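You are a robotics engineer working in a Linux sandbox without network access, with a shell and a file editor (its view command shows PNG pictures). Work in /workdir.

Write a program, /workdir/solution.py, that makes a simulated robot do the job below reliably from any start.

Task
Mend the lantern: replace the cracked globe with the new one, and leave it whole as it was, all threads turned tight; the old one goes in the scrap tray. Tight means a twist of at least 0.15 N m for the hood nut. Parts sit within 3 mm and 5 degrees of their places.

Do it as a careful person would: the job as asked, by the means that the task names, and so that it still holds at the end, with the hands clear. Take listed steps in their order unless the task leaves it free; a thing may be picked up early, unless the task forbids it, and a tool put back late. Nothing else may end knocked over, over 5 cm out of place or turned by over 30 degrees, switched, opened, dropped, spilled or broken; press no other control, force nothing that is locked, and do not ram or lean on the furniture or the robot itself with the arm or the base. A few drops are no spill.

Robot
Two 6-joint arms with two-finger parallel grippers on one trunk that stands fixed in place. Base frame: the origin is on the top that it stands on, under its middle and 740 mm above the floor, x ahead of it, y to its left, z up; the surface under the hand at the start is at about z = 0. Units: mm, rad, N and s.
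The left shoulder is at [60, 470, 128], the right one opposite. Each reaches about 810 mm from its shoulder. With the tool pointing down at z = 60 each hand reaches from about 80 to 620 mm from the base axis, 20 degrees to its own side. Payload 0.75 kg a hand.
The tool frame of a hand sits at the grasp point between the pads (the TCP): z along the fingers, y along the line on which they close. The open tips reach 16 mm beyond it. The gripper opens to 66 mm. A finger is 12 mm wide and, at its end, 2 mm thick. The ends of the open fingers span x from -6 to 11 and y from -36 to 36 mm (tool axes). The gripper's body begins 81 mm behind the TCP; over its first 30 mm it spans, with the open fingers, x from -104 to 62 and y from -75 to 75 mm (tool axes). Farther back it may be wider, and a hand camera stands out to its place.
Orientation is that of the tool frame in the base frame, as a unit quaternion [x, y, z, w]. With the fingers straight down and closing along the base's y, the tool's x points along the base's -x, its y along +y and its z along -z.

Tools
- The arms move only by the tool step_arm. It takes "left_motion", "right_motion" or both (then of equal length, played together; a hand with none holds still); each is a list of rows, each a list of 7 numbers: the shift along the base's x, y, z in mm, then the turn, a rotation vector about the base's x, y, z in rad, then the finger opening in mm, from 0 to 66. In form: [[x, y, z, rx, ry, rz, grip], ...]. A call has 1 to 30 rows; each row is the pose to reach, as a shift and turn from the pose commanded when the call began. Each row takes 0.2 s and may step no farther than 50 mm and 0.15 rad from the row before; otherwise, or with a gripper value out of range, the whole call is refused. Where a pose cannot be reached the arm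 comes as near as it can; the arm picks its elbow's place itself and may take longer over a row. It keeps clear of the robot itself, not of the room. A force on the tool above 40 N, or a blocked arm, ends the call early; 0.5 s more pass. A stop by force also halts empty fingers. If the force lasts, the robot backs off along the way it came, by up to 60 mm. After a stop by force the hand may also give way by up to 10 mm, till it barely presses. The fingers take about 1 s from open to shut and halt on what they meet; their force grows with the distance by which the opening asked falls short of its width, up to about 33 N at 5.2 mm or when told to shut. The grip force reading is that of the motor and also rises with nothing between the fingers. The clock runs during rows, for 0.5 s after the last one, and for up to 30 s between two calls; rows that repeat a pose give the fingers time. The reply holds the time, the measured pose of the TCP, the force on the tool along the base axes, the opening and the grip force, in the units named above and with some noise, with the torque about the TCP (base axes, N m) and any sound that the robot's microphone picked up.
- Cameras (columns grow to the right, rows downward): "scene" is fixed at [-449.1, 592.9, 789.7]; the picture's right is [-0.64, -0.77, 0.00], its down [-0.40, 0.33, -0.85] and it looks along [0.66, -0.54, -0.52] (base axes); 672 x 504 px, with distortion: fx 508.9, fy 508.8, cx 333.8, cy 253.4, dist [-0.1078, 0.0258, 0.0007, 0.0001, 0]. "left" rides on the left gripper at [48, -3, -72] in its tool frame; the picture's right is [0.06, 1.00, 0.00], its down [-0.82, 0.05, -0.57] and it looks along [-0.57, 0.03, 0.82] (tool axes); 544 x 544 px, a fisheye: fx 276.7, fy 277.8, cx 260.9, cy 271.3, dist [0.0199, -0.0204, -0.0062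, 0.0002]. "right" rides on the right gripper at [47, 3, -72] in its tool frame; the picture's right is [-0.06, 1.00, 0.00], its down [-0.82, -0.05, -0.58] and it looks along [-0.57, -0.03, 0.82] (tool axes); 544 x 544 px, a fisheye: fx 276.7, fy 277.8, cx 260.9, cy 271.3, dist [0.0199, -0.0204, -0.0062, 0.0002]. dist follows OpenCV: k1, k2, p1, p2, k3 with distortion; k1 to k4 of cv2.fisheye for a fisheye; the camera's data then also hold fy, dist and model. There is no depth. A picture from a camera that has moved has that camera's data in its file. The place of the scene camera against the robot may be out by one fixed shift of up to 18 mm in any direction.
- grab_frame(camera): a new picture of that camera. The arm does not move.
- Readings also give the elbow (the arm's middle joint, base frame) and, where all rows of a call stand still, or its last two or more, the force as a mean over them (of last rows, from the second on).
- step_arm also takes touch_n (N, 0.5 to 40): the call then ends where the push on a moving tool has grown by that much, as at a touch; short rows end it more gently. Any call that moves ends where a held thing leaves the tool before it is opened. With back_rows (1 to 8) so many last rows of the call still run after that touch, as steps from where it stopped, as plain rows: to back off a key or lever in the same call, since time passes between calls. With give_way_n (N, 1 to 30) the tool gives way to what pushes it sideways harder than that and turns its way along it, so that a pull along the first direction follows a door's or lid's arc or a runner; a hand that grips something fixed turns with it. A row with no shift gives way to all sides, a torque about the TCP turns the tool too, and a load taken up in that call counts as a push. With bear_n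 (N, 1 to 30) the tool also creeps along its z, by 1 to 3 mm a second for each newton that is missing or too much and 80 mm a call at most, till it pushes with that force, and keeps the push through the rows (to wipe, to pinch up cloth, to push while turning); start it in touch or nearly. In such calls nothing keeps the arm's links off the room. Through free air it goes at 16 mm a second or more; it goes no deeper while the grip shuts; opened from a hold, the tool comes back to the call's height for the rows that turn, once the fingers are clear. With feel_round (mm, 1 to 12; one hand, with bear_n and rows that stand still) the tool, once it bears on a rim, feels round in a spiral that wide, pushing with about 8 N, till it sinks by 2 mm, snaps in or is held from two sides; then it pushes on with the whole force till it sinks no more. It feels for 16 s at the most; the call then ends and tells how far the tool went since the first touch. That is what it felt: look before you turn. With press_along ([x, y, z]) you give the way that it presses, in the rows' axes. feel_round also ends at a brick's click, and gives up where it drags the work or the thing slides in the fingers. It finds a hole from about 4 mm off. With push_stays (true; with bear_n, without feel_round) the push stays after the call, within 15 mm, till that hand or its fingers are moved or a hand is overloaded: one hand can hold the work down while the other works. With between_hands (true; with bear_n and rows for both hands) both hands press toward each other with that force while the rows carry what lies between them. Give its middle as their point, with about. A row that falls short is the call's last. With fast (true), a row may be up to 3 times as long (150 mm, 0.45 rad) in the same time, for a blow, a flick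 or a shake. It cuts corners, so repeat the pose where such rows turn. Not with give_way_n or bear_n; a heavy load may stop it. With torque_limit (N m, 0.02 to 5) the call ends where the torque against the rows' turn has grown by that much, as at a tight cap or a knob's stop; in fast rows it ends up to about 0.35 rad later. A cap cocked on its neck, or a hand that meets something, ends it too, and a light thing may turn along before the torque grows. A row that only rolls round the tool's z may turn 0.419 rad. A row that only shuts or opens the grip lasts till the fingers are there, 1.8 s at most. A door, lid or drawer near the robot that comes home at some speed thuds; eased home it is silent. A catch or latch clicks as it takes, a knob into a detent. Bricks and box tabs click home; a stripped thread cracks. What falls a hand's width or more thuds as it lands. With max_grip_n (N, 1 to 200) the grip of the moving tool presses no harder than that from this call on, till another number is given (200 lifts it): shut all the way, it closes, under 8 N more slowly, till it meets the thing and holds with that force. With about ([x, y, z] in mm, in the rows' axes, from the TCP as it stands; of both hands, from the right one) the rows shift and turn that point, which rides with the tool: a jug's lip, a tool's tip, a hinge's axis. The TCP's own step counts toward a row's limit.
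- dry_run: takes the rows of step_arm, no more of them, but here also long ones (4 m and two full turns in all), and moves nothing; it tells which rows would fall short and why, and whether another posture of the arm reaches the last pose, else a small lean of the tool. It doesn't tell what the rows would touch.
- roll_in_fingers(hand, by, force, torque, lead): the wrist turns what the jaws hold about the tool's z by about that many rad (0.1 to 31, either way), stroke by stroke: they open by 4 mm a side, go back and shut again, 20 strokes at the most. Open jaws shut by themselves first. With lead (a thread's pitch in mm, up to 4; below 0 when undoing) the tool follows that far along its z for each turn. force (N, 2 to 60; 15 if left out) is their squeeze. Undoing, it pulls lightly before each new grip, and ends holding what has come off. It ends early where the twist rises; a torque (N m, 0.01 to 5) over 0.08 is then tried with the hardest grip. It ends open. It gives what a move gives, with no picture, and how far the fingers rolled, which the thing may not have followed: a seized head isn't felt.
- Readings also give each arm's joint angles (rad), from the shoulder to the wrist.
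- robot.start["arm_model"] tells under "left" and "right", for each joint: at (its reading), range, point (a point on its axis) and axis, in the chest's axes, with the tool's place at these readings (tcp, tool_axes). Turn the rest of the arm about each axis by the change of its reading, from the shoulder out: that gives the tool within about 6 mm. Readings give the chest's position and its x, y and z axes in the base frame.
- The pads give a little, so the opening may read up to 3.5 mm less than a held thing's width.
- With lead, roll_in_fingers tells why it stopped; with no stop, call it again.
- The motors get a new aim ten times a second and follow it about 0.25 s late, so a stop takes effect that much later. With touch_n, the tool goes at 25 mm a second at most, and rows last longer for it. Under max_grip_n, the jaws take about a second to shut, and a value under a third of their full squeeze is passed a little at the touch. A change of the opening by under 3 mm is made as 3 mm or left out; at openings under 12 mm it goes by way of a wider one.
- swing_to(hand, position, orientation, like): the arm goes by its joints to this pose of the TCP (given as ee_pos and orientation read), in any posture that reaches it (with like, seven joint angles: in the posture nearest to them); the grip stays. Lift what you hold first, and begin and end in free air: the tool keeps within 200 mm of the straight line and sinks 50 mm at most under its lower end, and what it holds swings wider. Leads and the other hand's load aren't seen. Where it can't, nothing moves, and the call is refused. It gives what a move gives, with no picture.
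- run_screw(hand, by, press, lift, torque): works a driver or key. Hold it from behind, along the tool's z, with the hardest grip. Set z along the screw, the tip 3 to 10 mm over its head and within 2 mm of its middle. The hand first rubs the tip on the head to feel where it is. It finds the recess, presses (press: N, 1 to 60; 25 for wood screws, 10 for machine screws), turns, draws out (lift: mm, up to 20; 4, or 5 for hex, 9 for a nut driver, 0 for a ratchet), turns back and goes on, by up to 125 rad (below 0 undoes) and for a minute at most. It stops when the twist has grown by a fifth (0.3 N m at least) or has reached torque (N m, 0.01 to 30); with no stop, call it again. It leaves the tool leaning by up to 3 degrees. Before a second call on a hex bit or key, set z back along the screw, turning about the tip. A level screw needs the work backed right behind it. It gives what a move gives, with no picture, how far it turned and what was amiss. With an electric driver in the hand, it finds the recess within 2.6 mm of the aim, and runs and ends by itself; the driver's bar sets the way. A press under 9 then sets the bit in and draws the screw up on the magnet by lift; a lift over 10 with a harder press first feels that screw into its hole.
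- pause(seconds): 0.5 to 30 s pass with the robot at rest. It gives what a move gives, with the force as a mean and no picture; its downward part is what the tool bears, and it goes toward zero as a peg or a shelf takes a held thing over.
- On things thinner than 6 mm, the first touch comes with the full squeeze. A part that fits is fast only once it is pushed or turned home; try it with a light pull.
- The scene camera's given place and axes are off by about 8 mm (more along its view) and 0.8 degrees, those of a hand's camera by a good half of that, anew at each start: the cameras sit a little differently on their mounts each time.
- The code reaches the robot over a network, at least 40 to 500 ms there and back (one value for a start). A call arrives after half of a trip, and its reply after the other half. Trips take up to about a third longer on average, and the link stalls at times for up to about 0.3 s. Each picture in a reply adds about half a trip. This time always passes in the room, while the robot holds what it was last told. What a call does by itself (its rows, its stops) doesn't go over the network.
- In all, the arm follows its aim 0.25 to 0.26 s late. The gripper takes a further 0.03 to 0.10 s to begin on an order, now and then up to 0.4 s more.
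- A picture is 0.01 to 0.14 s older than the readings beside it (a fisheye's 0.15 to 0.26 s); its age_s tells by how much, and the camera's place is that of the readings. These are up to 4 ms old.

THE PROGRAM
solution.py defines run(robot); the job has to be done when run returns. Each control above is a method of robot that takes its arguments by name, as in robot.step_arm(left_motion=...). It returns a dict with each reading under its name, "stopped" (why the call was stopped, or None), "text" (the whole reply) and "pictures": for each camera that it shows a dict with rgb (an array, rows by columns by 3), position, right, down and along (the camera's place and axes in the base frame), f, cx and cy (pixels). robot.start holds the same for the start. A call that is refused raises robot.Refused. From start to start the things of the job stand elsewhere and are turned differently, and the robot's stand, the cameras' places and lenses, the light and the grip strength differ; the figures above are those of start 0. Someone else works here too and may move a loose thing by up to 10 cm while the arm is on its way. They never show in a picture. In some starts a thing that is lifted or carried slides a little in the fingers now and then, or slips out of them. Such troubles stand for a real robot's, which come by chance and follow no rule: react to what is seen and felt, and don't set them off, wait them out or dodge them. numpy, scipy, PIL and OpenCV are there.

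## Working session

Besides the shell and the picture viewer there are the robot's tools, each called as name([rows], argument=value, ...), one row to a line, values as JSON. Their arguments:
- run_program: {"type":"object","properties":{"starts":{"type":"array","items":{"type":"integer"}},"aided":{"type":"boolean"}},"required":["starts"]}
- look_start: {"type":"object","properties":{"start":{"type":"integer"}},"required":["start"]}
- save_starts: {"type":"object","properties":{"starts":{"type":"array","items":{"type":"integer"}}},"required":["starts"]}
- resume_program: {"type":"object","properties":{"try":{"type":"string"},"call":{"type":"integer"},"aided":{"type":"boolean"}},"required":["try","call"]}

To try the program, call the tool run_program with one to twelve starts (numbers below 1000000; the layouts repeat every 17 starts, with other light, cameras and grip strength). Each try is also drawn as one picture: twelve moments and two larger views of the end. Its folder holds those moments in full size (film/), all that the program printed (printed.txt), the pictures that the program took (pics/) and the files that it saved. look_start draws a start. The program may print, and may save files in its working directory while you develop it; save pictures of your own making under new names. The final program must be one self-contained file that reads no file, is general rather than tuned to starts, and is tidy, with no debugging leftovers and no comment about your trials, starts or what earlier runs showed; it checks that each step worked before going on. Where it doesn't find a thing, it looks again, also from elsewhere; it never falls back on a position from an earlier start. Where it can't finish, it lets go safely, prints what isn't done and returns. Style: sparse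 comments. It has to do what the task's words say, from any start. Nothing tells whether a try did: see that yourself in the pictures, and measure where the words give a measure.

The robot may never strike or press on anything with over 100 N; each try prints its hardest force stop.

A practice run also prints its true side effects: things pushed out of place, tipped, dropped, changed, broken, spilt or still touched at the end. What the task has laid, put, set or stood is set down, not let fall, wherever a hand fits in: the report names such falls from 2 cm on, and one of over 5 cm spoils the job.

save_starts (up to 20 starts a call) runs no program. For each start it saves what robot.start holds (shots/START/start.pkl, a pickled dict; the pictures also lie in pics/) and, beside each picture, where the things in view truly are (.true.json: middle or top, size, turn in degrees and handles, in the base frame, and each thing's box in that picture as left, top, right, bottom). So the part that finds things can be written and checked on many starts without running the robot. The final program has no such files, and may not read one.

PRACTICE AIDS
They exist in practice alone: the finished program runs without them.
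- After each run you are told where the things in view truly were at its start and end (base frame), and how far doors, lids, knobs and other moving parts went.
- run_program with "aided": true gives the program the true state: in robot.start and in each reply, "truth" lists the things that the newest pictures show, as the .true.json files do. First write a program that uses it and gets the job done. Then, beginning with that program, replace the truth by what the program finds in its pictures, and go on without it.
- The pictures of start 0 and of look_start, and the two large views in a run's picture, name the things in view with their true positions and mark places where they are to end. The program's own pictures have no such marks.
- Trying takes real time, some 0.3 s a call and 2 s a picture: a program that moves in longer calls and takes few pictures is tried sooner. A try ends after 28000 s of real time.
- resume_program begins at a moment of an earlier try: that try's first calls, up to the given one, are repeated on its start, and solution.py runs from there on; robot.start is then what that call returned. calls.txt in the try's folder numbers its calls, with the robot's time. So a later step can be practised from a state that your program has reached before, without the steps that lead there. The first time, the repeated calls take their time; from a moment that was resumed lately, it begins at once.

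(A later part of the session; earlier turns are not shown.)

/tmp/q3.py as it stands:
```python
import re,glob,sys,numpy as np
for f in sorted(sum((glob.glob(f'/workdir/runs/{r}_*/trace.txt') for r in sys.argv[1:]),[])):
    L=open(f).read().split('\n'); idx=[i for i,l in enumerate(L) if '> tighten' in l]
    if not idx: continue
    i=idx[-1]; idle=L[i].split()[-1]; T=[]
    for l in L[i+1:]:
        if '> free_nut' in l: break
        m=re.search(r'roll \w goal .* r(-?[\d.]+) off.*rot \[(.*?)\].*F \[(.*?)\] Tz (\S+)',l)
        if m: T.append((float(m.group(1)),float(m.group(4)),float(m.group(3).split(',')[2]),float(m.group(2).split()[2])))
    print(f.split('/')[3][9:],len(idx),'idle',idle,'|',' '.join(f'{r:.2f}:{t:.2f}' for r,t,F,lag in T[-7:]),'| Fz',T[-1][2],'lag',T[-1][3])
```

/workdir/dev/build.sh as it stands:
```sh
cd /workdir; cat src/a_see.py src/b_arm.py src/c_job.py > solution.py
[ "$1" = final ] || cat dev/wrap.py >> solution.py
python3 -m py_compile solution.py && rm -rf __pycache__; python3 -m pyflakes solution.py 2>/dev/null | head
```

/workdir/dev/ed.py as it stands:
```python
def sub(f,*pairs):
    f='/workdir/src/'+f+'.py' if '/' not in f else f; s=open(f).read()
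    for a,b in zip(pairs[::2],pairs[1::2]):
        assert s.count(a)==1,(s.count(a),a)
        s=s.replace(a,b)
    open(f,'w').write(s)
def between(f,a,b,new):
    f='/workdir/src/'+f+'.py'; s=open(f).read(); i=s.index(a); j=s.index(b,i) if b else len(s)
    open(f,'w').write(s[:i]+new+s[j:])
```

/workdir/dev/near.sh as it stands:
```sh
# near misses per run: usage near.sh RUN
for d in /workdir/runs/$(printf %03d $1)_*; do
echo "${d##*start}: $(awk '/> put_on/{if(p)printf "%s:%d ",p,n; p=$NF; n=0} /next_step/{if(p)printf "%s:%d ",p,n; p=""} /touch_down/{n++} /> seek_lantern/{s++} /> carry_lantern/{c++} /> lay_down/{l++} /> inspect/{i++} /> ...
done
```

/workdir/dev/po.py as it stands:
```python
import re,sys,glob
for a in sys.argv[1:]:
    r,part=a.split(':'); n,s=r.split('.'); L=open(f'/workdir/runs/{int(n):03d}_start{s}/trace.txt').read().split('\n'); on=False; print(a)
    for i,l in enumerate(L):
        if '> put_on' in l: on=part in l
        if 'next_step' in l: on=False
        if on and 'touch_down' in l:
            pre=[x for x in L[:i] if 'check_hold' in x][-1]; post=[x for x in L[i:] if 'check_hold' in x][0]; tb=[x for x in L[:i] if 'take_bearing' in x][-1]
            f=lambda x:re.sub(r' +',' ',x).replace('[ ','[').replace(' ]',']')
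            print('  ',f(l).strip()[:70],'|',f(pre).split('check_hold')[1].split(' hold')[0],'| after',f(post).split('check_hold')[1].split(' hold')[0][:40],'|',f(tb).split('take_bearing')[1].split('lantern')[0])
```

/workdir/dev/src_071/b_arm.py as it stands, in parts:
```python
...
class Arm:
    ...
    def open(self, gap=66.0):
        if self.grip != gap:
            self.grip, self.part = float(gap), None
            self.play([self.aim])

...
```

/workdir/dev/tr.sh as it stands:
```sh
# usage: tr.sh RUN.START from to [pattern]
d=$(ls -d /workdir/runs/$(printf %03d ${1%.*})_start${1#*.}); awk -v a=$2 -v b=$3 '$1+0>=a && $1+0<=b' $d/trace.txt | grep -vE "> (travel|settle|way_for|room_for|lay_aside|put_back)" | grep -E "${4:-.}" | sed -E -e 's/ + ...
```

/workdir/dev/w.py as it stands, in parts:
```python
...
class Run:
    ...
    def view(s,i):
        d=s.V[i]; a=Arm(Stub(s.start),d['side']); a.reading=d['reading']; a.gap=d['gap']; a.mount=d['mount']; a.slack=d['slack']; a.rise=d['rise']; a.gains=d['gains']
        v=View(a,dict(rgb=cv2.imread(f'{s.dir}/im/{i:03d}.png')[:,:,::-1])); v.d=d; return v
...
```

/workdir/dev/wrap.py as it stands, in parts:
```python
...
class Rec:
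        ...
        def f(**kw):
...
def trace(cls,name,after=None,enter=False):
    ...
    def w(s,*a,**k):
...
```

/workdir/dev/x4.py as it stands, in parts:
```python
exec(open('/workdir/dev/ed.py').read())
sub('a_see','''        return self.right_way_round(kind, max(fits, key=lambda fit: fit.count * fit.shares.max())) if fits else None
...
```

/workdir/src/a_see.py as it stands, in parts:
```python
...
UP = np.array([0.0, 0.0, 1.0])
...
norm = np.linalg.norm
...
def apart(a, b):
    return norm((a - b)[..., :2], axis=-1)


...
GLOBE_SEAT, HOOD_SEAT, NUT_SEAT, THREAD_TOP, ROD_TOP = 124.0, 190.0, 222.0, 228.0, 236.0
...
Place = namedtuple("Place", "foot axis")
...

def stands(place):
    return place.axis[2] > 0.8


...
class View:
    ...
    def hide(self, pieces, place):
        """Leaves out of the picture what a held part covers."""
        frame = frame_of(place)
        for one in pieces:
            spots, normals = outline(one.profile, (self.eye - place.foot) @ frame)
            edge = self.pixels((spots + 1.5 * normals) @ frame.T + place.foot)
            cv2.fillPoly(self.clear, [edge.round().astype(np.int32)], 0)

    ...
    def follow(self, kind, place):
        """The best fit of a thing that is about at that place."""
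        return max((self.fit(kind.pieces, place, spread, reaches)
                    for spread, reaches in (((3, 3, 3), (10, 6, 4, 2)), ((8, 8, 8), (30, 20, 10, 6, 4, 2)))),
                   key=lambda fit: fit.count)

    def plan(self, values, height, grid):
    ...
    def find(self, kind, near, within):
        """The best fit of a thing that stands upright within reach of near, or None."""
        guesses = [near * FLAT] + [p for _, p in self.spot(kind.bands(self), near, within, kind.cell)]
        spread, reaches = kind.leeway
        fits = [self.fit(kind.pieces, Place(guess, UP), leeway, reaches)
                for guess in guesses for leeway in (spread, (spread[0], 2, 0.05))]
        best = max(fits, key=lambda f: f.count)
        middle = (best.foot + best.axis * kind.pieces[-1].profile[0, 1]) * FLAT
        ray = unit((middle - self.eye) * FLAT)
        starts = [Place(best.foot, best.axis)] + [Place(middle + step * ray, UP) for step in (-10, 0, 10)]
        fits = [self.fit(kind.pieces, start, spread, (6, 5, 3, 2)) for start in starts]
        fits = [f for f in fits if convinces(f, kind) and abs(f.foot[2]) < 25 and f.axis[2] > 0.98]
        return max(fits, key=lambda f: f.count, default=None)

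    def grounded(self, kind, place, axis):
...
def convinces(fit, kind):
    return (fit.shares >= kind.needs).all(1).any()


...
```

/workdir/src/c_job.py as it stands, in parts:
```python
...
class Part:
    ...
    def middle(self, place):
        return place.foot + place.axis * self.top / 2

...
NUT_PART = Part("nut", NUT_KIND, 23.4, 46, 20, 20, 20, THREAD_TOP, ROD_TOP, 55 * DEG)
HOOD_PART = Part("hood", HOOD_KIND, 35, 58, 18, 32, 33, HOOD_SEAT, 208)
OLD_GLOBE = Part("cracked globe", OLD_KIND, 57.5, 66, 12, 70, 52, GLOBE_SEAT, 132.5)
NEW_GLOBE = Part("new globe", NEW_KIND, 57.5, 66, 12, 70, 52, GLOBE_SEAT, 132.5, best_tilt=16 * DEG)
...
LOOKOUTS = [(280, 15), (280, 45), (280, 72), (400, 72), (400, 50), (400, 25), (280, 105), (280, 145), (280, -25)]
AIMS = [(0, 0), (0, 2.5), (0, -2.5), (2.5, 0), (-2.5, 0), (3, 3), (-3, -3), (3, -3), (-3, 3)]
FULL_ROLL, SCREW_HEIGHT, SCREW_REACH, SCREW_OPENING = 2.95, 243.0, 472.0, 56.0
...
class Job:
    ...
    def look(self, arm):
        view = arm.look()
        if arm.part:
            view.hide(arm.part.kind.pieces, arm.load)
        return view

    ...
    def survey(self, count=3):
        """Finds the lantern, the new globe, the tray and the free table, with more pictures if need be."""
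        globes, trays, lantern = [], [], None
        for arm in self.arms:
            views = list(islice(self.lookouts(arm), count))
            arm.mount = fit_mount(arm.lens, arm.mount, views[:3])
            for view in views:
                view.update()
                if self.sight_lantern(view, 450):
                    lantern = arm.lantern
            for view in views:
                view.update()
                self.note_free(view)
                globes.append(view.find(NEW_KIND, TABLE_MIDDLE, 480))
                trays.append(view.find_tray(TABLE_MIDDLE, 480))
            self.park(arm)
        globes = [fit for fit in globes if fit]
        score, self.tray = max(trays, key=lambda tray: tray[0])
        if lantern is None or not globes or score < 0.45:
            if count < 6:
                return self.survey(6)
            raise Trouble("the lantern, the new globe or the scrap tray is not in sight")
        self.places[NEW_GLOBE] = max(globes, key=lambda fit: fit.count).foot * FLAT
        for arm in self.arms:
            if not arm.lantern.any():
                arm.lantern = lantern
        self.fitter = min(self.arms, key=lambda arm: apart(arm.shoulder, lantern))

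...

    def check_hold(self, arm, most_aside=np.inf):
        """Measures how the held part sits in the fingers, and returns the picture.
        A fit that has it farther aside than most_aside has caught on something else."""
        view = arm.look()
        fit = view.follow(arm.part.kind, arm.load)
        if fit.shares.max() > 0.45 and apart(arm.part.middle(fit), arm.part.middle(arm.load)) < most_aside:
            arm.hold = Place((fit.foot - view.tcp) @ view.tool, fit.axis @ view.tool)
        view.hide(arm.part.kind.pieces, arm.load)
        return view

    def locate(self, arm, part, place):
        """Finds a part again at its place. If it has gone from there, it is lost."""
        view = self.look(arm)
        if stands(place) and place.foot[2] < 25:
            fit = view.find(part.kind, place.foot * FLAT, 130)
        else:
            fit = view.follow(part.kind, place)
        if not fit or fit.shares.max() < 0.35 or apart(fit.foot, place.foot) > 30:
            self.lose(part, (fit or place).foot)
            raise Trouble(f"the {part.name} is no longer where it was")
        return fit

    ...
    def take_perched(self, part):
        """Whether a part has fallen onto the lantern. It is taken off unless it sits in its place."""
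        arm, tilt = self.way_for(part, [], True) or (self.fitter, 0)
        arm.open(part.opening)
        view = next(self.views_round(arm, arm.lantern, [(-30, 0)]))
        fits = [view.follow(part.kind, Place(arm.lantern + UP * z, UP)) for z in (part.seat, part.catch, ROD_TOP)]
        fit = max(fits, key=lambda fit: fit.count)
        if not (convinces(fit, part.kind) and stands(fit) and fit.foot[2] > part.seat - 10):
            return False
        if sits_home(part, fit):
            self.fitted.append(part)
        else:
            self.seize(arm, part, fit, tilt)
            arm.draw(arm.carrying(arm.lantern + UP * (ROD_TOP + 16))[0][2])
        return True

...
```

View /workdir/view/a.png

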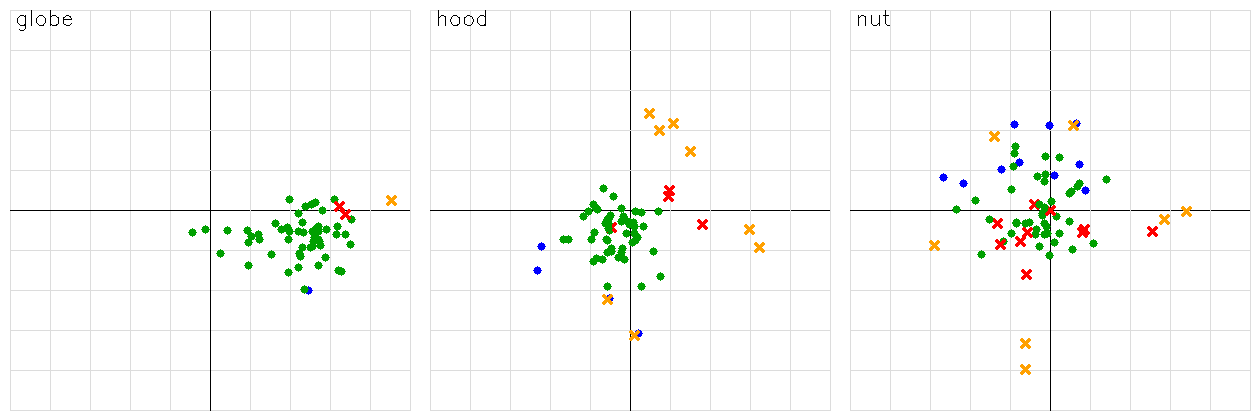

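```bash
cd /workdir; W=175 bash dev/tr.sh 72.118 500 720 "check_hold|touch_down|> put_on|> seize" | head -20; python3 dev/w.py 4,320,90,0,380 72.118:37,40,41,43,45,46,50,51
```

```text
 515.1 > seize R new globe Fit([93.7 -286.5 -1.3] tilt[-0.1 -0.1] [1. 1.] n178) 0.31 
 538.3 check_hold v38 Fit([92.5 -298.7 33.8] tilt[-1.4 -4.8] [0.19 0.22] n46) hold [16. 0. 49.5] [-17.4 -0. -54.6]
 538.3 > put_on R new globe 
 549.4 check_hold v40 Fit([222.8 -70.9 237.5] tilt[-1.6 -9.5] [0.39 0.43] n105) hold [16. 0. 49.5] [-17.4 -0. -54.6]
 566.0 check_hold v41 Fit([220.2 -79. 150.] tilt[11.7 10.6] [0.24 0.23] n55) hold [16. 0. 49.5] [-17.4 -0. -54.6]
 577.4 check_hold v42 Fit([219.7 -78.9 147.9] tilt[11.5 10.5] [0.27 0.19] n55) hold [16. 0. 49.5] [-17.4 -0. -54.6]
 589.3 touch_down True foot [224.5 -69.5 137.1] lantern [223.1 -72.6]
 589.3 check_hold v43 Fit([219.7 -75.4 140.9] tilt[12.4 8.8] [0.22 0.14] n44) hold [16. 0. 49.5] [-17.4 -0. -54.6]
 605.5 check_hold v45 Fit([222.5 -73. 249.9] tilt[-2. -1.8] [0.3 0.06] n43) hold [16. 0. 49.5] [-17.4 -0. -54.6]
 622.6 check_hold v46 Fit([219. -74.7 144.9] tilt[9.7 6.7] [0.18 0.12] n38) hold [16. 0. 49.5] [-17.4 -0. -54.6]
 629.0 check_hold v47 Fit([220.6 -90.2 150.3] tilt[-0.3 -16.2] [0.08 0.05] n16) hold [16. 0. 49.5] [-17.4 -0. -54.6]
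 641.0 touch_down True foot [224.4 -68.2 135.8] lantern [222.9 -72.5]
 641.0 check_hold v48 Fit([219.8 -73.5 138.3] tilt[11.6 8.9] [0.18 0.11] n35) hold [16. 0. 49.5] [-17.4 -0. -54.6]
 659.4 check_hold v50 Fit([223.6 -71.3 236.] tilt[-1.8 -2.6] [0.76 0.91] n197) hold [18.5 -0.4 62.7] [-14.6 0.4 -55.4]
 681.0 check_hold v51 Fit([227. -76. 139.4] tilt[-0.6 0.6] [0.59 0.79] n161) hold [19. -0.6 62.4] [-15. 0.5 -55.3]
 692.2 check_hold v52 Fit([226.1 -73.8 144.] tilt[-0.7 0.1] [0.58 0.77] n160) hold [19.1 -0.7 62.4] [-15. 0.6 -55.3]
 715.3 touch_down True foot [225.9 -70.9 121.6] lantern [223.1 -72.4]
 715.3 check_hold v53 Fit([225.1 -72.5 121.7] tilt[-0.2 0.5] [0.46 0.82] n148) hold [20.7 -0.6 61.8] [-16.7 0.5 -54.8]
```

View /workdir/view/a.png

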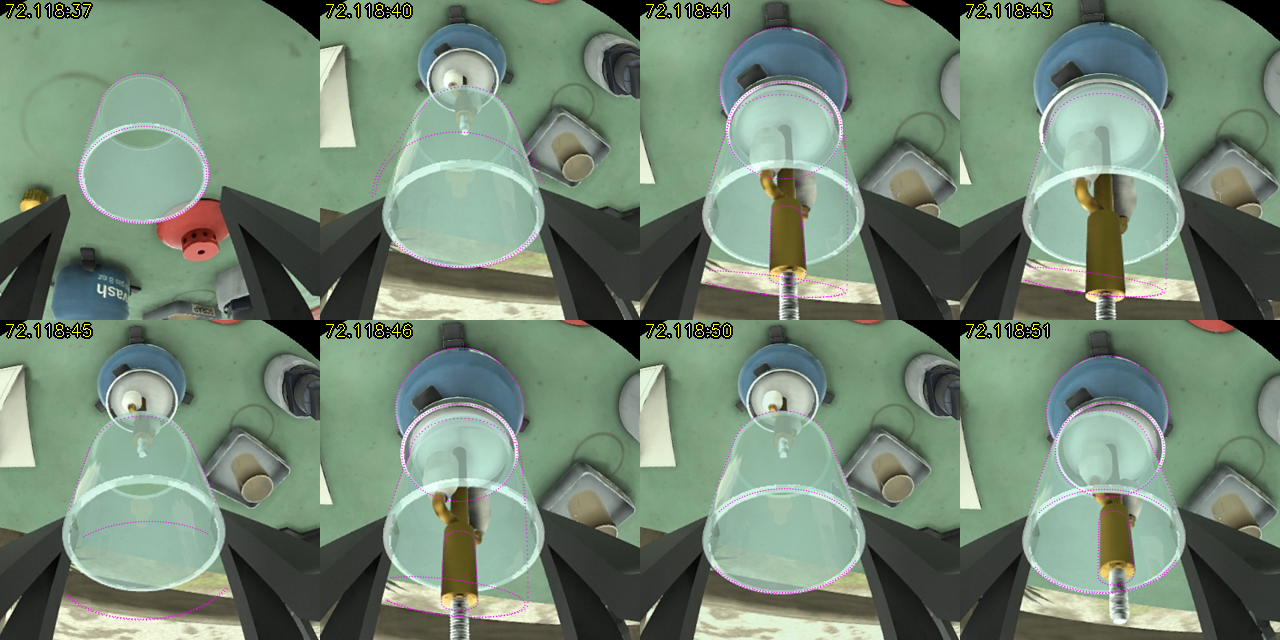

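```bash
cd /workdir; cat > /tmp/q4.py <<'E'
import sys,re,glob; args=sys.argv[1:]; sys.argv=['x']
exec(open('/workdir/dev/w.py').read())
P={p.name:p for p in(NUT_PART,HOOD_PART,OLD_GLOBE,NEW_GLOBE)}; n=0
for d in sorted(sum((glob.glob(f'/workdir/runs/{int(r):03d}_*') for r in args),[])):
    name=f"{int(d.split('/')[-1][:3])}.{d.split('start')[1]}"; R=Run(name)
    for i in map(int,re.findall(r'check_hold v(\d+)',open(d+'/trace.txt').read())):
        v=R.view(i); a=v.arm; a.part=P[v.d['held'][0]]; a.hold=Place(*v.d['held'][1]); L=a.load; n+=1
        F=[v.follow(a.part.kind,Place(L.foot-s*UP,L.axis)) for s in (0,7,14)]
        b=max(F,key=lambda f:f.count)
        if norm(b.foot-F[0].foot)>2 or F[0].shares.max()<=0.45:
            print(name,i,a.part.name,*[f"| {np.round(f.foot-L.foot,0).astype(int).tolist()} {np.round(f.shares,2).tolist()} {f.count}" for f in F],flush=True)
print(n)
E
(timeout 560 python3 /tmp/q4.py 72 > /tmp/o1.txt 2>&1 &) ; timeout 560 python3 /tmp/q4.py 74 52 > /tmp/o2.txt 2>&1; sleep 5; cat /tmp/o1.txt /tmp/o2.txt | cut -c1-170
```

```text
72.118 38 new globe | [-1, -5, 0] [0.19, 0.22] 46 | [0, -2, -15] [0.92, 0.88] 219 | [0, -2, -15] [0.92, 0.88] 219
72.118 40 new globe | [-1, 1, -13] [0.39, 0.43] 105 | [-1, -1, -15] [0.72, 0.9] 195 | [-1, -1, -15] [0.73, 0.89] 196
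72.118 41 new globe | [-4, -6, 4] [0.24, 0.23] 55 | [-1, -2, -15] [0.5, 0.76] 150 | [-1, -2, -15] [0.5, 0.74] 148
72.118 42 new globe | [-4, -6, 6] [0.27, 0.19] 55 | [0, 0, -15] [0.47, 0.68] 139 | [0, 0, -15] [0.47, 0.68] 139
72.118 43 new globe | [-5, -6, 4] [0.22, 0.14] 44 | [-4, -5, -12] [0.3, 0.29] 75 | [-2, -4, -15] [0.42, 0.85] 149
72.118 45 new globe | [0, -1, 0] [0.3, 0.06] 43 | [1, 2, -15] [0.78, 0.87] 200 | [1, 2, -15] [0.78, 0.87] 200
72.118 46 new globe | [-2, -2, 2] [0.18, 0.12] 38 | [1, -3, -13] [0.19, 0.38] 69 | [1, 2, -15] [0.46, 0.75] 142
72.118 47 new globe | [0, -18, 6] [0.08, 0.05] 16 | [6, -6, -6] [0.27, 0.26] 69 | [1, 2, -15] [0.47, 0.79] 149
72.118 48 new globe | [-5, -5, 2] [0.18, 0.11] 35 | [-3, -6, -10] [0.27, 0.26] 67 | [-1, -3, -13] [0.39, 0.79] 135
72.123 110 new globe | [-5, -10, 6] [0.29, 0.14] 51 | [-7, -15, -3] [0.65, 0.57] 148 | [-6, -15, -2] [0.69, 0.54] 150
250
52.103 40 new globe | [-3, -5, 1] [0.12, 0.34] 49 | [-1, -4, 1] [0.11, 0.35] 48 | [-11, 26, -18] [0.12, 0.3] 63
52.104 78 nut | [-1, -1, 2] [0.0, 0.51] 22 | [-1, -3, 4] [0.0, 0.53] 23 | [0, -1, 1] [0.0, 0.51] 22
52.105 64 nut | [1, 2, 3] [0.0, 0.65] 34 | [-2, 2, 2] [0.0, 0.75] 38 | [-3, 2, 2] [0.0, 0.77] 40
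74.129 99 nut | [0, 0, 0] [0.0, 0.37] 18 | [0, 0, 1] [0.0, 0.35] 18 | [-4, -5, 6] [0.0, 0.42] 17
74.130 66 nut | [0, 0, 0] [0.0, 0.43] 20 | [1, 1, -2] [0.0, 0.43] 20 | [1, 1, -3] [0.0, 0.43] 20
74.132 32 cracked globe | [1, -3, 0] [0.43] 54 | [1, -4, 0] [0.44] 56 | [7, -16, -24] [0.28] 41
483
```

```bash
cd /workdir; cat > /tmp/e.py <<'E'
exec(open('/workdir/dev/ed.py').read())
between('c_job','    def check_hold(','    def locate(','''    def check_hold(self, arm, most_aside=np.inf):
        """Measures how the held part sits in the fingers, where it may have slid down, and returns the picture.
        A fit that has it farther aside than most_aside has caught on something else."""
        view, part, load = arm.look(), arm.part, arm.load
        fits = [view.follow(part.kind, Place(load.foot - slid * UP, load.axis)) for slid in (0, 8, 16)]
        if fit := best_of(f for f in fits if f.shares.max() > 0.45 and apart(part.middle(f), part.middle(load)) < most_aside):
            arm.hold = Place((fit.foot - view.tcp) @ view.tool, fit.axis @ view.tool)
        view.hide(part.kind.pieces, arm.load)
        return view

''')
sub('c_job','AIMS = [(0, 0), (0, 2.5), (0, -2.5), (2.5, 0), (-2.5, 0), (3, 3), (-3, -3), (3, -3), (-3, 3)]',
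 'AIMS = [(-0.6, 0), (-1.2, 2), (-1.2, -2), (-3, 0), (1.3, 1.5), (1.3, -1.5), (-1, 4), (-1, -4), (3, 0)]',
 '''        globes = [fit for fit in globes if fit]
''','''        globe = best_of(filter(None, globes))
''','or not globes or','or not globe or','max(globes, key=lambda fit: fit.count).foot','globe.foot',
 '''        fits = [view.follow(part.kind, Place(arm.lantern + UP * z, UP)) for z in (part.seat, part.catch, ROD_TOP)]
        fit = max(fits, key=lambda fit: fit.count)
''','''        fit = best_of(view.follow(part.kind, Place(arm.lantern + UP * z, UP)) for z in (part.seat, part.catch, ROD_TOP))
''')
sub('a_see','''def stands(place):''','''def best_of(fits):
    return max(fits, key=lambda fit: fit.count, default=None)


def stands(place):''','''        return max((self.fit(kind.pieces, place, spread, reaches)
                    for spread, reaches in (((3, 3, 3), (10, 6, 4, 2)), ((8, 8, 8), (30, 20, 10, 6, 4, 2)))),
                   key=lambda fit: fit.count)
''','''        return best_of(self.fit(kind.pieces, place, spread, reaches)
                       for spread, reaches in (((3, 3, 3), (10, 6, 4, 2)), ((8, 8, 8), (30, 20, 10, 6, 4, 2))))
''','''        fits = [self.fit(kind.pieces, Place(guess, UP), leeway, reaches)
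                for guess in guesses for leeway in (spread, (spread[0], 2, 0.05))]
        best = max(fits, key=lambda f: f.count)
''','''        best = best_of(self.fit(kind.pieces, Place(guess, UP), leeway, reaches)
                       for guess in guesses for leeway in (spread, (spread[0], 2, 0.05)))
''','''        fits = [f for f in fits if convinces(f, kind) and abs(f.foot[2]) < 25 and f.axis[2] > 0.98]
        return max(fits, key=lambda f: f.count, default=None)
''','''        return best_of(f for f in fits if convinces(f, kind) and abs(f.foot[2]) < 25 and f.axis[2] > 0.98)
''')
E
python3 /tmp/e.py; bash dev/build.sh
```

```text
(no output)
```

run_program(starts=[136,137,138,139,140,141,142,143,144,145,146,147])

```text
start 136: the program ran to its end; ended at 783 s after 478 calls; force stops 0; side effects: none; picture: runs/079_start136/film.png
truly, at the start (base frame, mm): canister lantern middle [178.0, -130.0, 118.0], turned -40.0 degrees; new globe middle [166.0, -319.0, 35.0], turned 104.0 degrees; lantern hood middle [169.0, -141.0, 206.0], turned -40.0 degrees; hood nut middle [169.0, -141.0, 232.0], turned -40.0 degrees; cracked globe middle [169.0, -141.0, 159.0], turned -40.0 degrees; scrap tray top [235.0, 155.0, 4.0], turned -110.0 degrees; leaflet middle [445.0, -376.0, 133.0], turned -79.0 degrees
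truly, at the end (base frame, mm): canister lantern middle [183.0, -131.0, 118.0], turned -46.0 degrees; new globe middle [172.0, -141.0, 159.0], turned 111.0 degrees; lantern hood middle [173.0, -142.0, 206.0], turned -45.0 degrees; hood nut middle [173.0, -141.0, 232.0], turned 2.0 degrees; cracked globe middle [233.0, 147.0, 39.0], turned -34.0 degrees; scrap tray top [235.0, 155.0, 4.0], turned -110.0 degrees; leaflet middle [445.0, -376.0, 133.0], turned -79.0 degrees
The lantern is mended.
sim 783 real 1101 calls 478 views 68

start 137: the program ran to its end; ended at 847 s after 491 calls; force stops 0; side effects: none; picture: runs/079_start137/film.png
truly, at the start (base frame, mm): canister lantern middle [266.0, -38.0, 118.0], turned -66.0 degrees; new globe middle [60.0, -262.0, 35.0], turned -72.0 degrees; lantern hood middle [253.0, -44.0, 206.0], turned -66.0 degrees; hood nut middle [253.0, -44.0, 232.0], turned -66.0 degrees; cracked globe middle [253.0, -44.0, 159.0], turned -66.0 degrees; scrap tray top [206.0, 161.0, 4.0], turned -93.0 degrees; leaflet middle [419.0, -385.0, 133.0], turned -82.0 degrees
truly, at the end (base frame, mm): canister lantern middle [264.0, -47.0, 118.0], turned -76.0 degrees; new globe middle [250.0, -50.0, 159.0], turned -111.0 degrees; lantern hood middle [250.0, -51.0, 206.0], turned -76.0 degrees; hood nut middle [250.0, -50.0, 232.0], turned -44.0 degrees; cracked globe middle [204.0, 154.0, 39.0], turned -48.0 degrees; scrap tray top [206.0, 161.0, 4.0], turned -93.0 degrees; leaflet middle [419.0, -385.0, 133.0], turned -82.0 degrees
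The lantern is mended.
sim 847 real 1153 calls 491 views 70

start 138: the program ran to its end; ended at 882 s after 491 calls; force stops 0; side effects: none; picture: runs/079_start138/film.png
truly, at the start (base frame, mm): canister lantern middle [280.0, -172.0, 118.0], turned -122.0 degrees; new globe middle [351.0, -337.0, 35.0], turned -78.0 degrees; lantern hood middle [268.0, -164.0, 206.0], turned -122.0 degrees; hood nut middle [268.0, -164.0, 232.0], turned -122.0 degrees; cracked globe middle [268.0, -164.0, 159.0], turned -122.0 degrees; scrap tray top [279.0, 31.0, 4.0], turned -112.0 degrees; leaflet middle [539.0, -449.0, 133.0], turned -83.0 degrees
truly, at the end (base frame, mm): canister lantern middle [290.0, -173.0, 118.0], turned -120.0 degrees; new globe middle [279.0, -167.0, 159.0], turned -56.0 degrees; lantern hood middle [277.0, -166.0, 206.0], turned -114.0 degrees; hood nut middle [278.0, -166.0, 232.0], turned -103.0 degrees; cracked globe middle [277.0, 23.0, 39.0], turned -100.0 degrees; scrap tray top [279.0, 31.0, 4.0], turned -112.0 degrees; leaflet middle [539.0, -449.0, 133.0], turned -83.0 degrees
Setback: the hood slipped out of the right hand.
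The lantern is mended.
sim 882 real 1147 calls 491 views 73

start 139: the program ran to its end; ended at 1037 s after 582 calls; force stops 0; side effects: none; picture: runs/079_start139/film.png
truly, at the start (base frame, mm): canister lantern middle [298.0, -46.0, 118.0], turned -130.0 degrees; new globe middle [354.0, -288.0, 35.0], turned -108.0 degrees; lantern hood middle [288.0, -37.0, 206.0], turned -130.0 degrees; hood nut middle [288.0, -37.0, 232.0], turned -130.0 degrees; cracked globe middle [288.0, -37.0, 159.0], turned -130.0 degrees; scrap tray top [229.0, 198.0, 4.0], turned -95.0 degrees; leaflet middle [579.0, -417.0, 133.0], turned -74.0 degrees; scrap tray middle [229.0, 198.0, 14.0], turned -95.0 degrees
truly, at the end (base frame, mm): canister lantern middle [304.0, -51.0, 118.0], turned -143.0 degrees; new globe middle [296.0, -38.0, 159.0], turned -92.0 degrees; lantern hood middle [295.0, -39.0, 206.0], turned -167.0 degrees; hood nut middle [295.0, -40.0, 232.0], turned -98.0 degrees; cracked globe middle [218.0, 195.0, 39.0], turned -113.0 degrees; scrap tray top [229.0, 198.0, 4.0], turned -95.0 degrees; leaflet middle [579.0, -417.0, 133.0], turned -74.0 degrees; scrap tray middle [229.0, 198.0, 14.0], turned -95.0 degrees
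Setback: the hood slipped out of the right hand.
Setback: the hood is no longer where it was.
The lantern is mended.
sim 1037 real 1331 calls 582 views 83

start 140: the program ran to its end; ended at 992 s after 596 calls; force stops 0; side effects: none; picture: runs/079_start140/film.png
truly, at the start (base frame, mm): canister lantern middle [315.0, 18.0, 118.0], turned -177.0 degrees; new globe middle [328.0, -231.0, 35.0], turned -55.0 degrees; lantern hood middle [314.0, 32.0, 206.0], turned -177.0 degrees; hood nut middle [314.0, 32.0, 232.0], turned -177.0 degrees; cracked globe middle [314.0, 32.0, 159.0], turned -177.0 degrees; scrap tray top [466.0, 257.0, 4.0], turned -77.0 degrees; scrap tray middle [466.0, 257.0, 14.0], turned -77.0 degrees
truly, at the end (base frame, mm): canister lantern middle [304.0, 17.0, 118.0], turned 159.0 degrees; new globe middle [309.0, 31.0, 159.0], turned -50.0 degrees; lantern hood middle [309.0, 31.0, 206.0], turned 166.0 degrees; hood nut middle [309.0, 30.0, 232.0], turned -169.0 degrees; cracked globe middle [461.0, 256.0, 39.0], turned -141.0 degrees; scrap tray top [466.0, 257.0, 4.0], turned -77.0 degrees; scrap tray middle [466.0, 257.0, 14.0], turned -77.0 degrees
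Setback: the hood slipped out of the left hand.
The lantern is mended.
sim 992 real 1332 calls 596 views 85

start 141: the program ran to its end; ended at 919 s after 530 calls; force stops 0; side effects: none; picture: runs/079_start141/film.png
truly, at the start (base frame, mm): canister lantern middle [256.0, -134.0, 118.0], turned -68.0 degrees; new globe middle [82.0, -221.0, 35.0], turned -15.0 degrees; lantern hood middle [243.0, -139.0, 206.0], turned -68.0 degrees; hood nut middle [243.0, -139.0, 232.0], turned -68.0 degrees; cracked globe middle [243.0, -139.0, 159.0], turned -68.0 degrees; scrap tray top [287.0, 79.0, 4.0], turned -122.0 degrees; leaflet middle [463.0, -509.0, 133.0], turned -93.0 degrees
truly, at the end (base frame, mm): canister lantern middle [255.0, -136.0, 118.0], turned -75.0 degrees; new globe middle [243.0, -139.0, 159.0], turned -46.0 degrees; lantern hood middle [241.0, -139.0, 206.0], turned -76.0 degrees; hood nut middle [242.0, -139.0, 232.0], turned -47.0 degrees; cracked globe middle [288.0, 77.0, 39.0], turned -61.0 degrees; scrap tray top [287.0, 79.0, 4.0], turned -122.0 degrees; leaflet middle [463.0, -509.0, 133.0], turned -93.0 degrees
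The lantern is mended.
sim 918 real 1260 calls 530 views 79

start 142: the program ran to its end; ended at 910 s after 460 calls; force stops 0; side effects: none; picture: runs/079_start142/film.png
truly, at the start (base frame, mm): canister lantern middle [251.0, -223.0, 118.0], turned -108.0 degrees; new globe middle [469.0, -336.0, 35.0], turned 136.0 degrees; lantern hood middle [238.0, -218.0, 206.0], turned -108.0 degrees; hood nut middle [238.0, -218.0, 232.0], turned -108.0 degrees; cracked globe middle [238.0, -218.0, 159.0], turned -108.0 degrees; scrap tray top [216.0, 54.0, 4.0], turned -13.0 degrees
truly, at the end (base frame, mm): canister lantern middle [257.0, -224.0, 118.0], turned -114.0 degrees; new globe middle [244.0, -218.0, 159.0], turned 161.0 degrees; lantern hood middle [244.0, -219.0, 206.0], turned -115.0 degrees; hood nut middle [244.0, -218.0, 232.0], turned -104.0 degrees; cracked globe middle [214.0, 52.0, 39.0], turned -84.0 degrees; scrap tray top [216.0, 54.0, 4.0], turned -13.0 degrees
The lantern is mended.
sim 910 real 1181 calls 460 views 68

start 143: the program ran to its end; ended at 958 s after 592 calls; force stops 0; side effects: none; picture: runs/079_start143/film.png
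truly, at the start (base frame, mm): canister lantern middle [163.0, -158.0, 118.0], turned -119.0 degrees; new globe middle [203.0, -362.0, 35.0], turned 167.0 degrees; lantern hood middle [151.0, -151.0, 206.0], turned -119.0 degrees; hood nut middle [151.0, -151.0, 232.0], turned -119.0 degrees; cracked globe middle [151.0, -151.0, 159.0], turned -119.0 degrees; scrap tray top [167.0, 92.0, 4.0], turned -56.0 degrees; leaflet middle [419.0, -326.0, 133.0], turned -81.0 degrees
truly, at the end (base frame, mm): canister lantern middle [175.0, -139.0, 118.0], turned -123.0 degrees; new globe middle [164.0, -131.0, 159.0], turned -170.0 degrees; lantern hood middle [163.0, -132.0, 206.0], turned -119.0 degrees; hood nut middle [164.0, -131.0, 232.0], turned -105.0 degrees; cracked globe middle [168.0, 89.0, 39.0], turned -104.0 degrees; scrap tray top [167.0, 92.0, 4.0], turned -56.0 degrees; leaflet middle [419.0, -326.0, 133.0], turned -81.0 degrees
The lantern is mended.
sim 958 real 1336 calls 592 views 93

start 144: the program ran to its end; ended at 867 s after 469 calls; force stops 0; side effects: none; picture: runs/079_start144/film.png
truly, at the start (base frame, mm): canister lantern middle [183.0, -183.0, 118.0], turned -142.0 degrees; new globe middle [154.0, -340.0, 35.0], turned -6.0 degrees; lantern hood middle [174.0, -172.0, 206.0], turned -142.0 degrees; hood nut middle [174.0, -172.0, 232.0], turned -142.0 degrees; cracked globe middle [174.0, -172.0, 159.0], turned -142.0 degrees; scrap tray top [188.0, 28.0, 4.0], turned -85.0 degrees; leaflet middle [523.0, -407.0, 133.0], turned -96.0 degrees
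truly, at the end (base frame, mm): canister lantern middle [186.0, -177.0, 118.0], turned -144.0 degrees; new globe middle [178.0, -165.0, 159.0], turned 8.0 degrees; lantern hood middle [177.0, -165.0, 206.0], turned -136.0 degrees; hood nut middle [177.0, -165.0, 232.0], turned -113.0 degrees; cracked globe middle [184.0, 23.0, 39.0], turned -130.0 degrees; scrap tray top [188.0, 28.0, 4.0], turned -85.0 degrees; leaflet middle [523.0, -407.0, 133.0], turned -96.0 degrees
The lantern is mended.
sim 867 real 1132 calls 469 views 68

start 145: the program ran to its end; ended at 964 s after 502 calls; force stops 0; side effects: none; picture: runs/079_start145/film.png
truly, at the start (base frame, mm): canister lantern middle [167.0, -98.0, 118.0], turned -115.0 degrees; new globe middle [314.0, -153.0, 35.0], turned 97.0 degrees; lantern hood middle [154.0, -92.0, 206.0], turned -115.0 degrees; hood nut middle [154.0, -92.0, 232.0], turned -115.0 degrees; cracked globe middle [154.0, -92.0, 159.0], turned -115.0 degrees; scrap tray top [282.0, 87.0, 4.0], turned -90.0 degrees; leaflet middle [519.0, -393.0, 133.0], turned -88.0 degrees
truly, at the end (base frame, mm): canister lantern middle [169.0, -96.0, 118.0], turned -116.0 degrees; new globe middle [156.0, -90.0, 159.0], turned 126.0 degrees; lantern hood middle [156.0, -91.0, 206.0], turned -121.0 degrees; hood nut middle [156.0, -90.0, 232.0], turned -84.0 degrees; cracked globe middle [278.0, 86.0, 39.0], turned -121.0 degrees; scrap tray top [282.0, 87.0, 4.0], turned -90.0 degrees; leaflet middle [519.0, -393.0, 133.0], turned -88.0 degrees
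Setback: the hood slipped out of the right hand.
The lantern is mended.
sim 964 real 1287 calls 502 views 74

start 146: the program ran to its end; ended at 891 s after 491 calls; force stops 0; side effects: none; picture: runs/079_start146/film.png
truly, at the start (base frame, mm): canister lantern middle [225.0, -18.0, 118.0], turned -40.0 degrees; new globe middle [101.0, -208.0, 35.0], turned 32.0 degrees; lantern hood middle [216.0, -29.0, 206.0], turned -40.0 degrees; hood nut middle [216.0, -29.0, 232.0], turned -40.0 degrees; cracked globe middle [216.0, -29.0, 159.0], turned -40.0 degrees; scrap tray top [296.0, 207.0, 4.0], turned -70.0 degrees; leaflet middle [449.0, -378.0, 133.0], turned -89.0 degrees; scrap tray middle [296.0, 207.0, 14.0], turned -70.0 degrees
truly, at the end (base frame, mm): canister lantern middle [222.0, -27.0, 118.0], turned -45.0 degrees; new globe middle [212.0, -37.0, 159.0], turned 16.0 degrees; lantern hood middle [211.0, -37.0, 206.0], turned -43.0 degrees; hood nut middle [212.0, -37.0, 232.0], turned -25.0 degrees; cracked globe middle [290.0, 208.0, 39.0], turned -14.0 degrees; scrap tray top [296.0, 207.0, 4.0], turned -70.0 degrees; leaflet middle [449.0, -378.0, 133.0], turned -89.0 degrees; scrap tray middle [296.0, 207.0, 14.0], turned -70.0 degrees
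The lantern is mended.
sim 891 real 1179 calls 491 views 72

start 147: the program ran to its end; ended at 776 s after 472 calls; force stops 0; side effects: none; picture: runs/079_start147/film.png
truly, at the start (base frame, mm): canister lantern middle [227.0, -193.0, 118.0], turned -13.0 degrees; new globe middle [393.0, -391.0, 35.0], turned 31.0 degrees; lantern hood middle [224.0, -206.0, 206.0], turned -13.0 degrees; hood nut middle [224.0, -206.0, 232.0], turned -13.0 degrees; cracked globe middle [224.0, -206.0, 159.0], turned -13.0 degrees; scrap tray top [158.0, 69.0, 4.0], turned -14.0 degrees; leaflet middle [519.0, -138.0, 133.0], turned -49.0 degrees
truly, at the end (base frame, mm): canister lantern middle [233.0, -188.0, 118.0], turned -14.0 degrees; new globe middle [230.0, -202.0, 159.0], turned 71.0 degrees; lantern hood middle [230.0, -202.0, 206.0], turned -11.0 degrees; hood nut middle [230.0, -202.0, 232.0], turned 16.0 degrees; cracked globe middle [158.0, 60.0, 39.0], turned 9.0 degrees; scrap tray top [158.0, 69.0, 4.0], turned -14.0 degrees
The lantern is mended.
sim 776 real 1076 calls 472 views 68
```

```bash
cd /workdir; bash dev/near.sh 79; python3 /tmp/q3.py 079 | cut -c1-130; python3 dev/po.py 79.143:hood 79.143:nut | cut -c1-130
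```

```text
136: globe:1 hood:1 nut:1 seek 0 carry 0 laydown 0 inspect 0 grips 18 survey 1 stops 0
137: globe:1 hood:1 nut:1 seek 0 carry 0 laydown 0 inspect 0 grips 18 survey 1 stops 0
138: globe:1 hood:1 nut:1 seek 0 carry 0 laydown 0 inspect 1 grips 17 survey 1 stops 1
139: globe:1 hood:1 nut:1 seek 0 carry 2 laydown 0 inspect 1 grips 17 survey 1 stops 1
140: globe:1 hood:0 hood:1 nut:1 seek 0 carry 2 laydown 0 inspect 1 grips 19 survey 1 stops 1
141: globe:1 hood:1 nut:3 seek 0 carry 0 laydown 0 inspect 0 grips 17 survey 1 stops 0
142: globe:1 hood:1 nut:1 seek 0 carry 0 laydown 0 inspect 0 grips 17 survey 1 stops 0
143: globe:1 hood:1 nut:5 seek 0 carry 0 laydown 0 inspect 0 grips 17 survey 1 stops 0
144: globe:1 hood:1 nut:1 seek 0 carry 0 laydown 0 inspect 0 grips 17 survey 1 stops 0
145: globe:1 hood:1 nut:1 seek 0 carry 0 laydown 0 inspect 0 grips 17 survey 1 stops 1
146: globe:1 hood:1 nut:1 seek 0 carry 0 laydown 0 inspect 0 grips 17 survey 1 stops 0
147: globe:1 hood:1 nut:1 seek 0 carry 0 laydown 0 inspect 0 grips 17 survey 1 stops 0
136 2 idle 0.12 | -1.30:0.36 -1.24:0.45 -1.18:0.43 | Fz 11.0 lag 1.2
137 2 idle 0.10 | -1.30:0.34 -1.24:0.40 -1.18:0.38 | Fz 12.8 lag 0.9
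138 1 idle 0.12 | 1.16:0.19 1.22:0.16 1.28:0.13 1.34:0.15 1.40:0.27 1.46:0.39 1.52:0.41 | Fz 4.5 lag 0.7
139 1 idle 0.11 | 1.22:0.24 1.28:0.15 1.34:0.06 1.40:0.24 1.46:0.35 1.52:0.39 1.58:0.41 | Fz 3.1 lag 0.8
140 3 idle 0.11 | -1.30:0.37 -1.24:0.46 -1.18:0.46 | Fz 9.3 lag 0.9
141 1 idle 0.12 | 1.62:0.20 1.68:0.10 1.74:0.20 1.80:0.22 1.86:0.37 1.92:0.38 1.98:0.45 | Fz 4.4 lag 1.0
142 1 idle 0.11 | 0.56:0.17 0.62:0.15 0.68:0.14 0.74:0.18 0.80:0.32 0.86:0.38 0.92:0.41 | Fz 11.5 lag 1.0
143 1 idle 0.10 | 0.50:0.16 0.70:0.13 0.90:0.15 1.10:0.26 1.16:0.27 1.22:0.36 1.28:0.40 | Fz 10.4 lag 0.7
144 1 idle 0.11 | 0.96:0.21 1.02:0.18 1.08:0.15 1.14:0.14 1.20:0.19 1.26:0.37 1.32:0.38 | Fz 12.8 lag 1.1
145 1 idle 0.10 | 0.30:0.10 0.50:0.14 0.70:0.24 0.76:0.33 0.82:0.35 0.88:0.37 0.94:0.46 | Fz 5.9 lag 1.0
146 1 idle 0.09 | -0.10:0.12 0.10:0.11 0.30:0.17 0.50:0.25 0.56:0.29 0.62:0.37 0.68:0.38 | Fz 5.2 lag 1.0
147 1 idle 0.13 | 0.42:0.18 0.48:0.18 0.54:0.10 0.60:0.23 0.66:0.38 0.72:0.39 0.78:0.43 | Fz 9.1 lag 0.6
79.143:hood
   554.8 touch_down True foot [163. -144.6 193.8] lantern [163.1 -144.] |  v50 Fit([162.8 -144.1 217.6] tilt[-0.8 0.3] [0.94 1.] n
79.143:nut
   627.9 touch_down True foot [163.5 -147.3 235.8] lantern [163.3 -145.4] |  v60 Fit([163.9 -145.6 247.] tilt[0.1 -1.] [0. 0.58] n
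   669.2 touch_down True foot [160.7 -147.2 236.5] lantern [163.3 -145.3] |  v65 Fit([160.9 -146.3 247.3] tilt[1.4 -2.] [0. 0.52] 
   706.2 touch_down True foot [165.2 -146.9 234.9] lantern [163.2 -145.3] |  v70 Fit([164. -147.6 246.5] tilt[0.6 0.] [0. 0.54] n2
   742.6 touch_down True foot [161.8 -149.5 234.] lantern [163.4 -145.4] |  v75 Fit([163.3 -149.4 246.5] tilt[-0.3 0.6] [0. 0.54] 
   774.3 touch_down True foot [163.6 -144. 226.4] lantern [163.3 -145.3] |  v80 Fit([162.4 -143.1 244.4] tilt[-1.8 1.7] [0. 0.54] 
```

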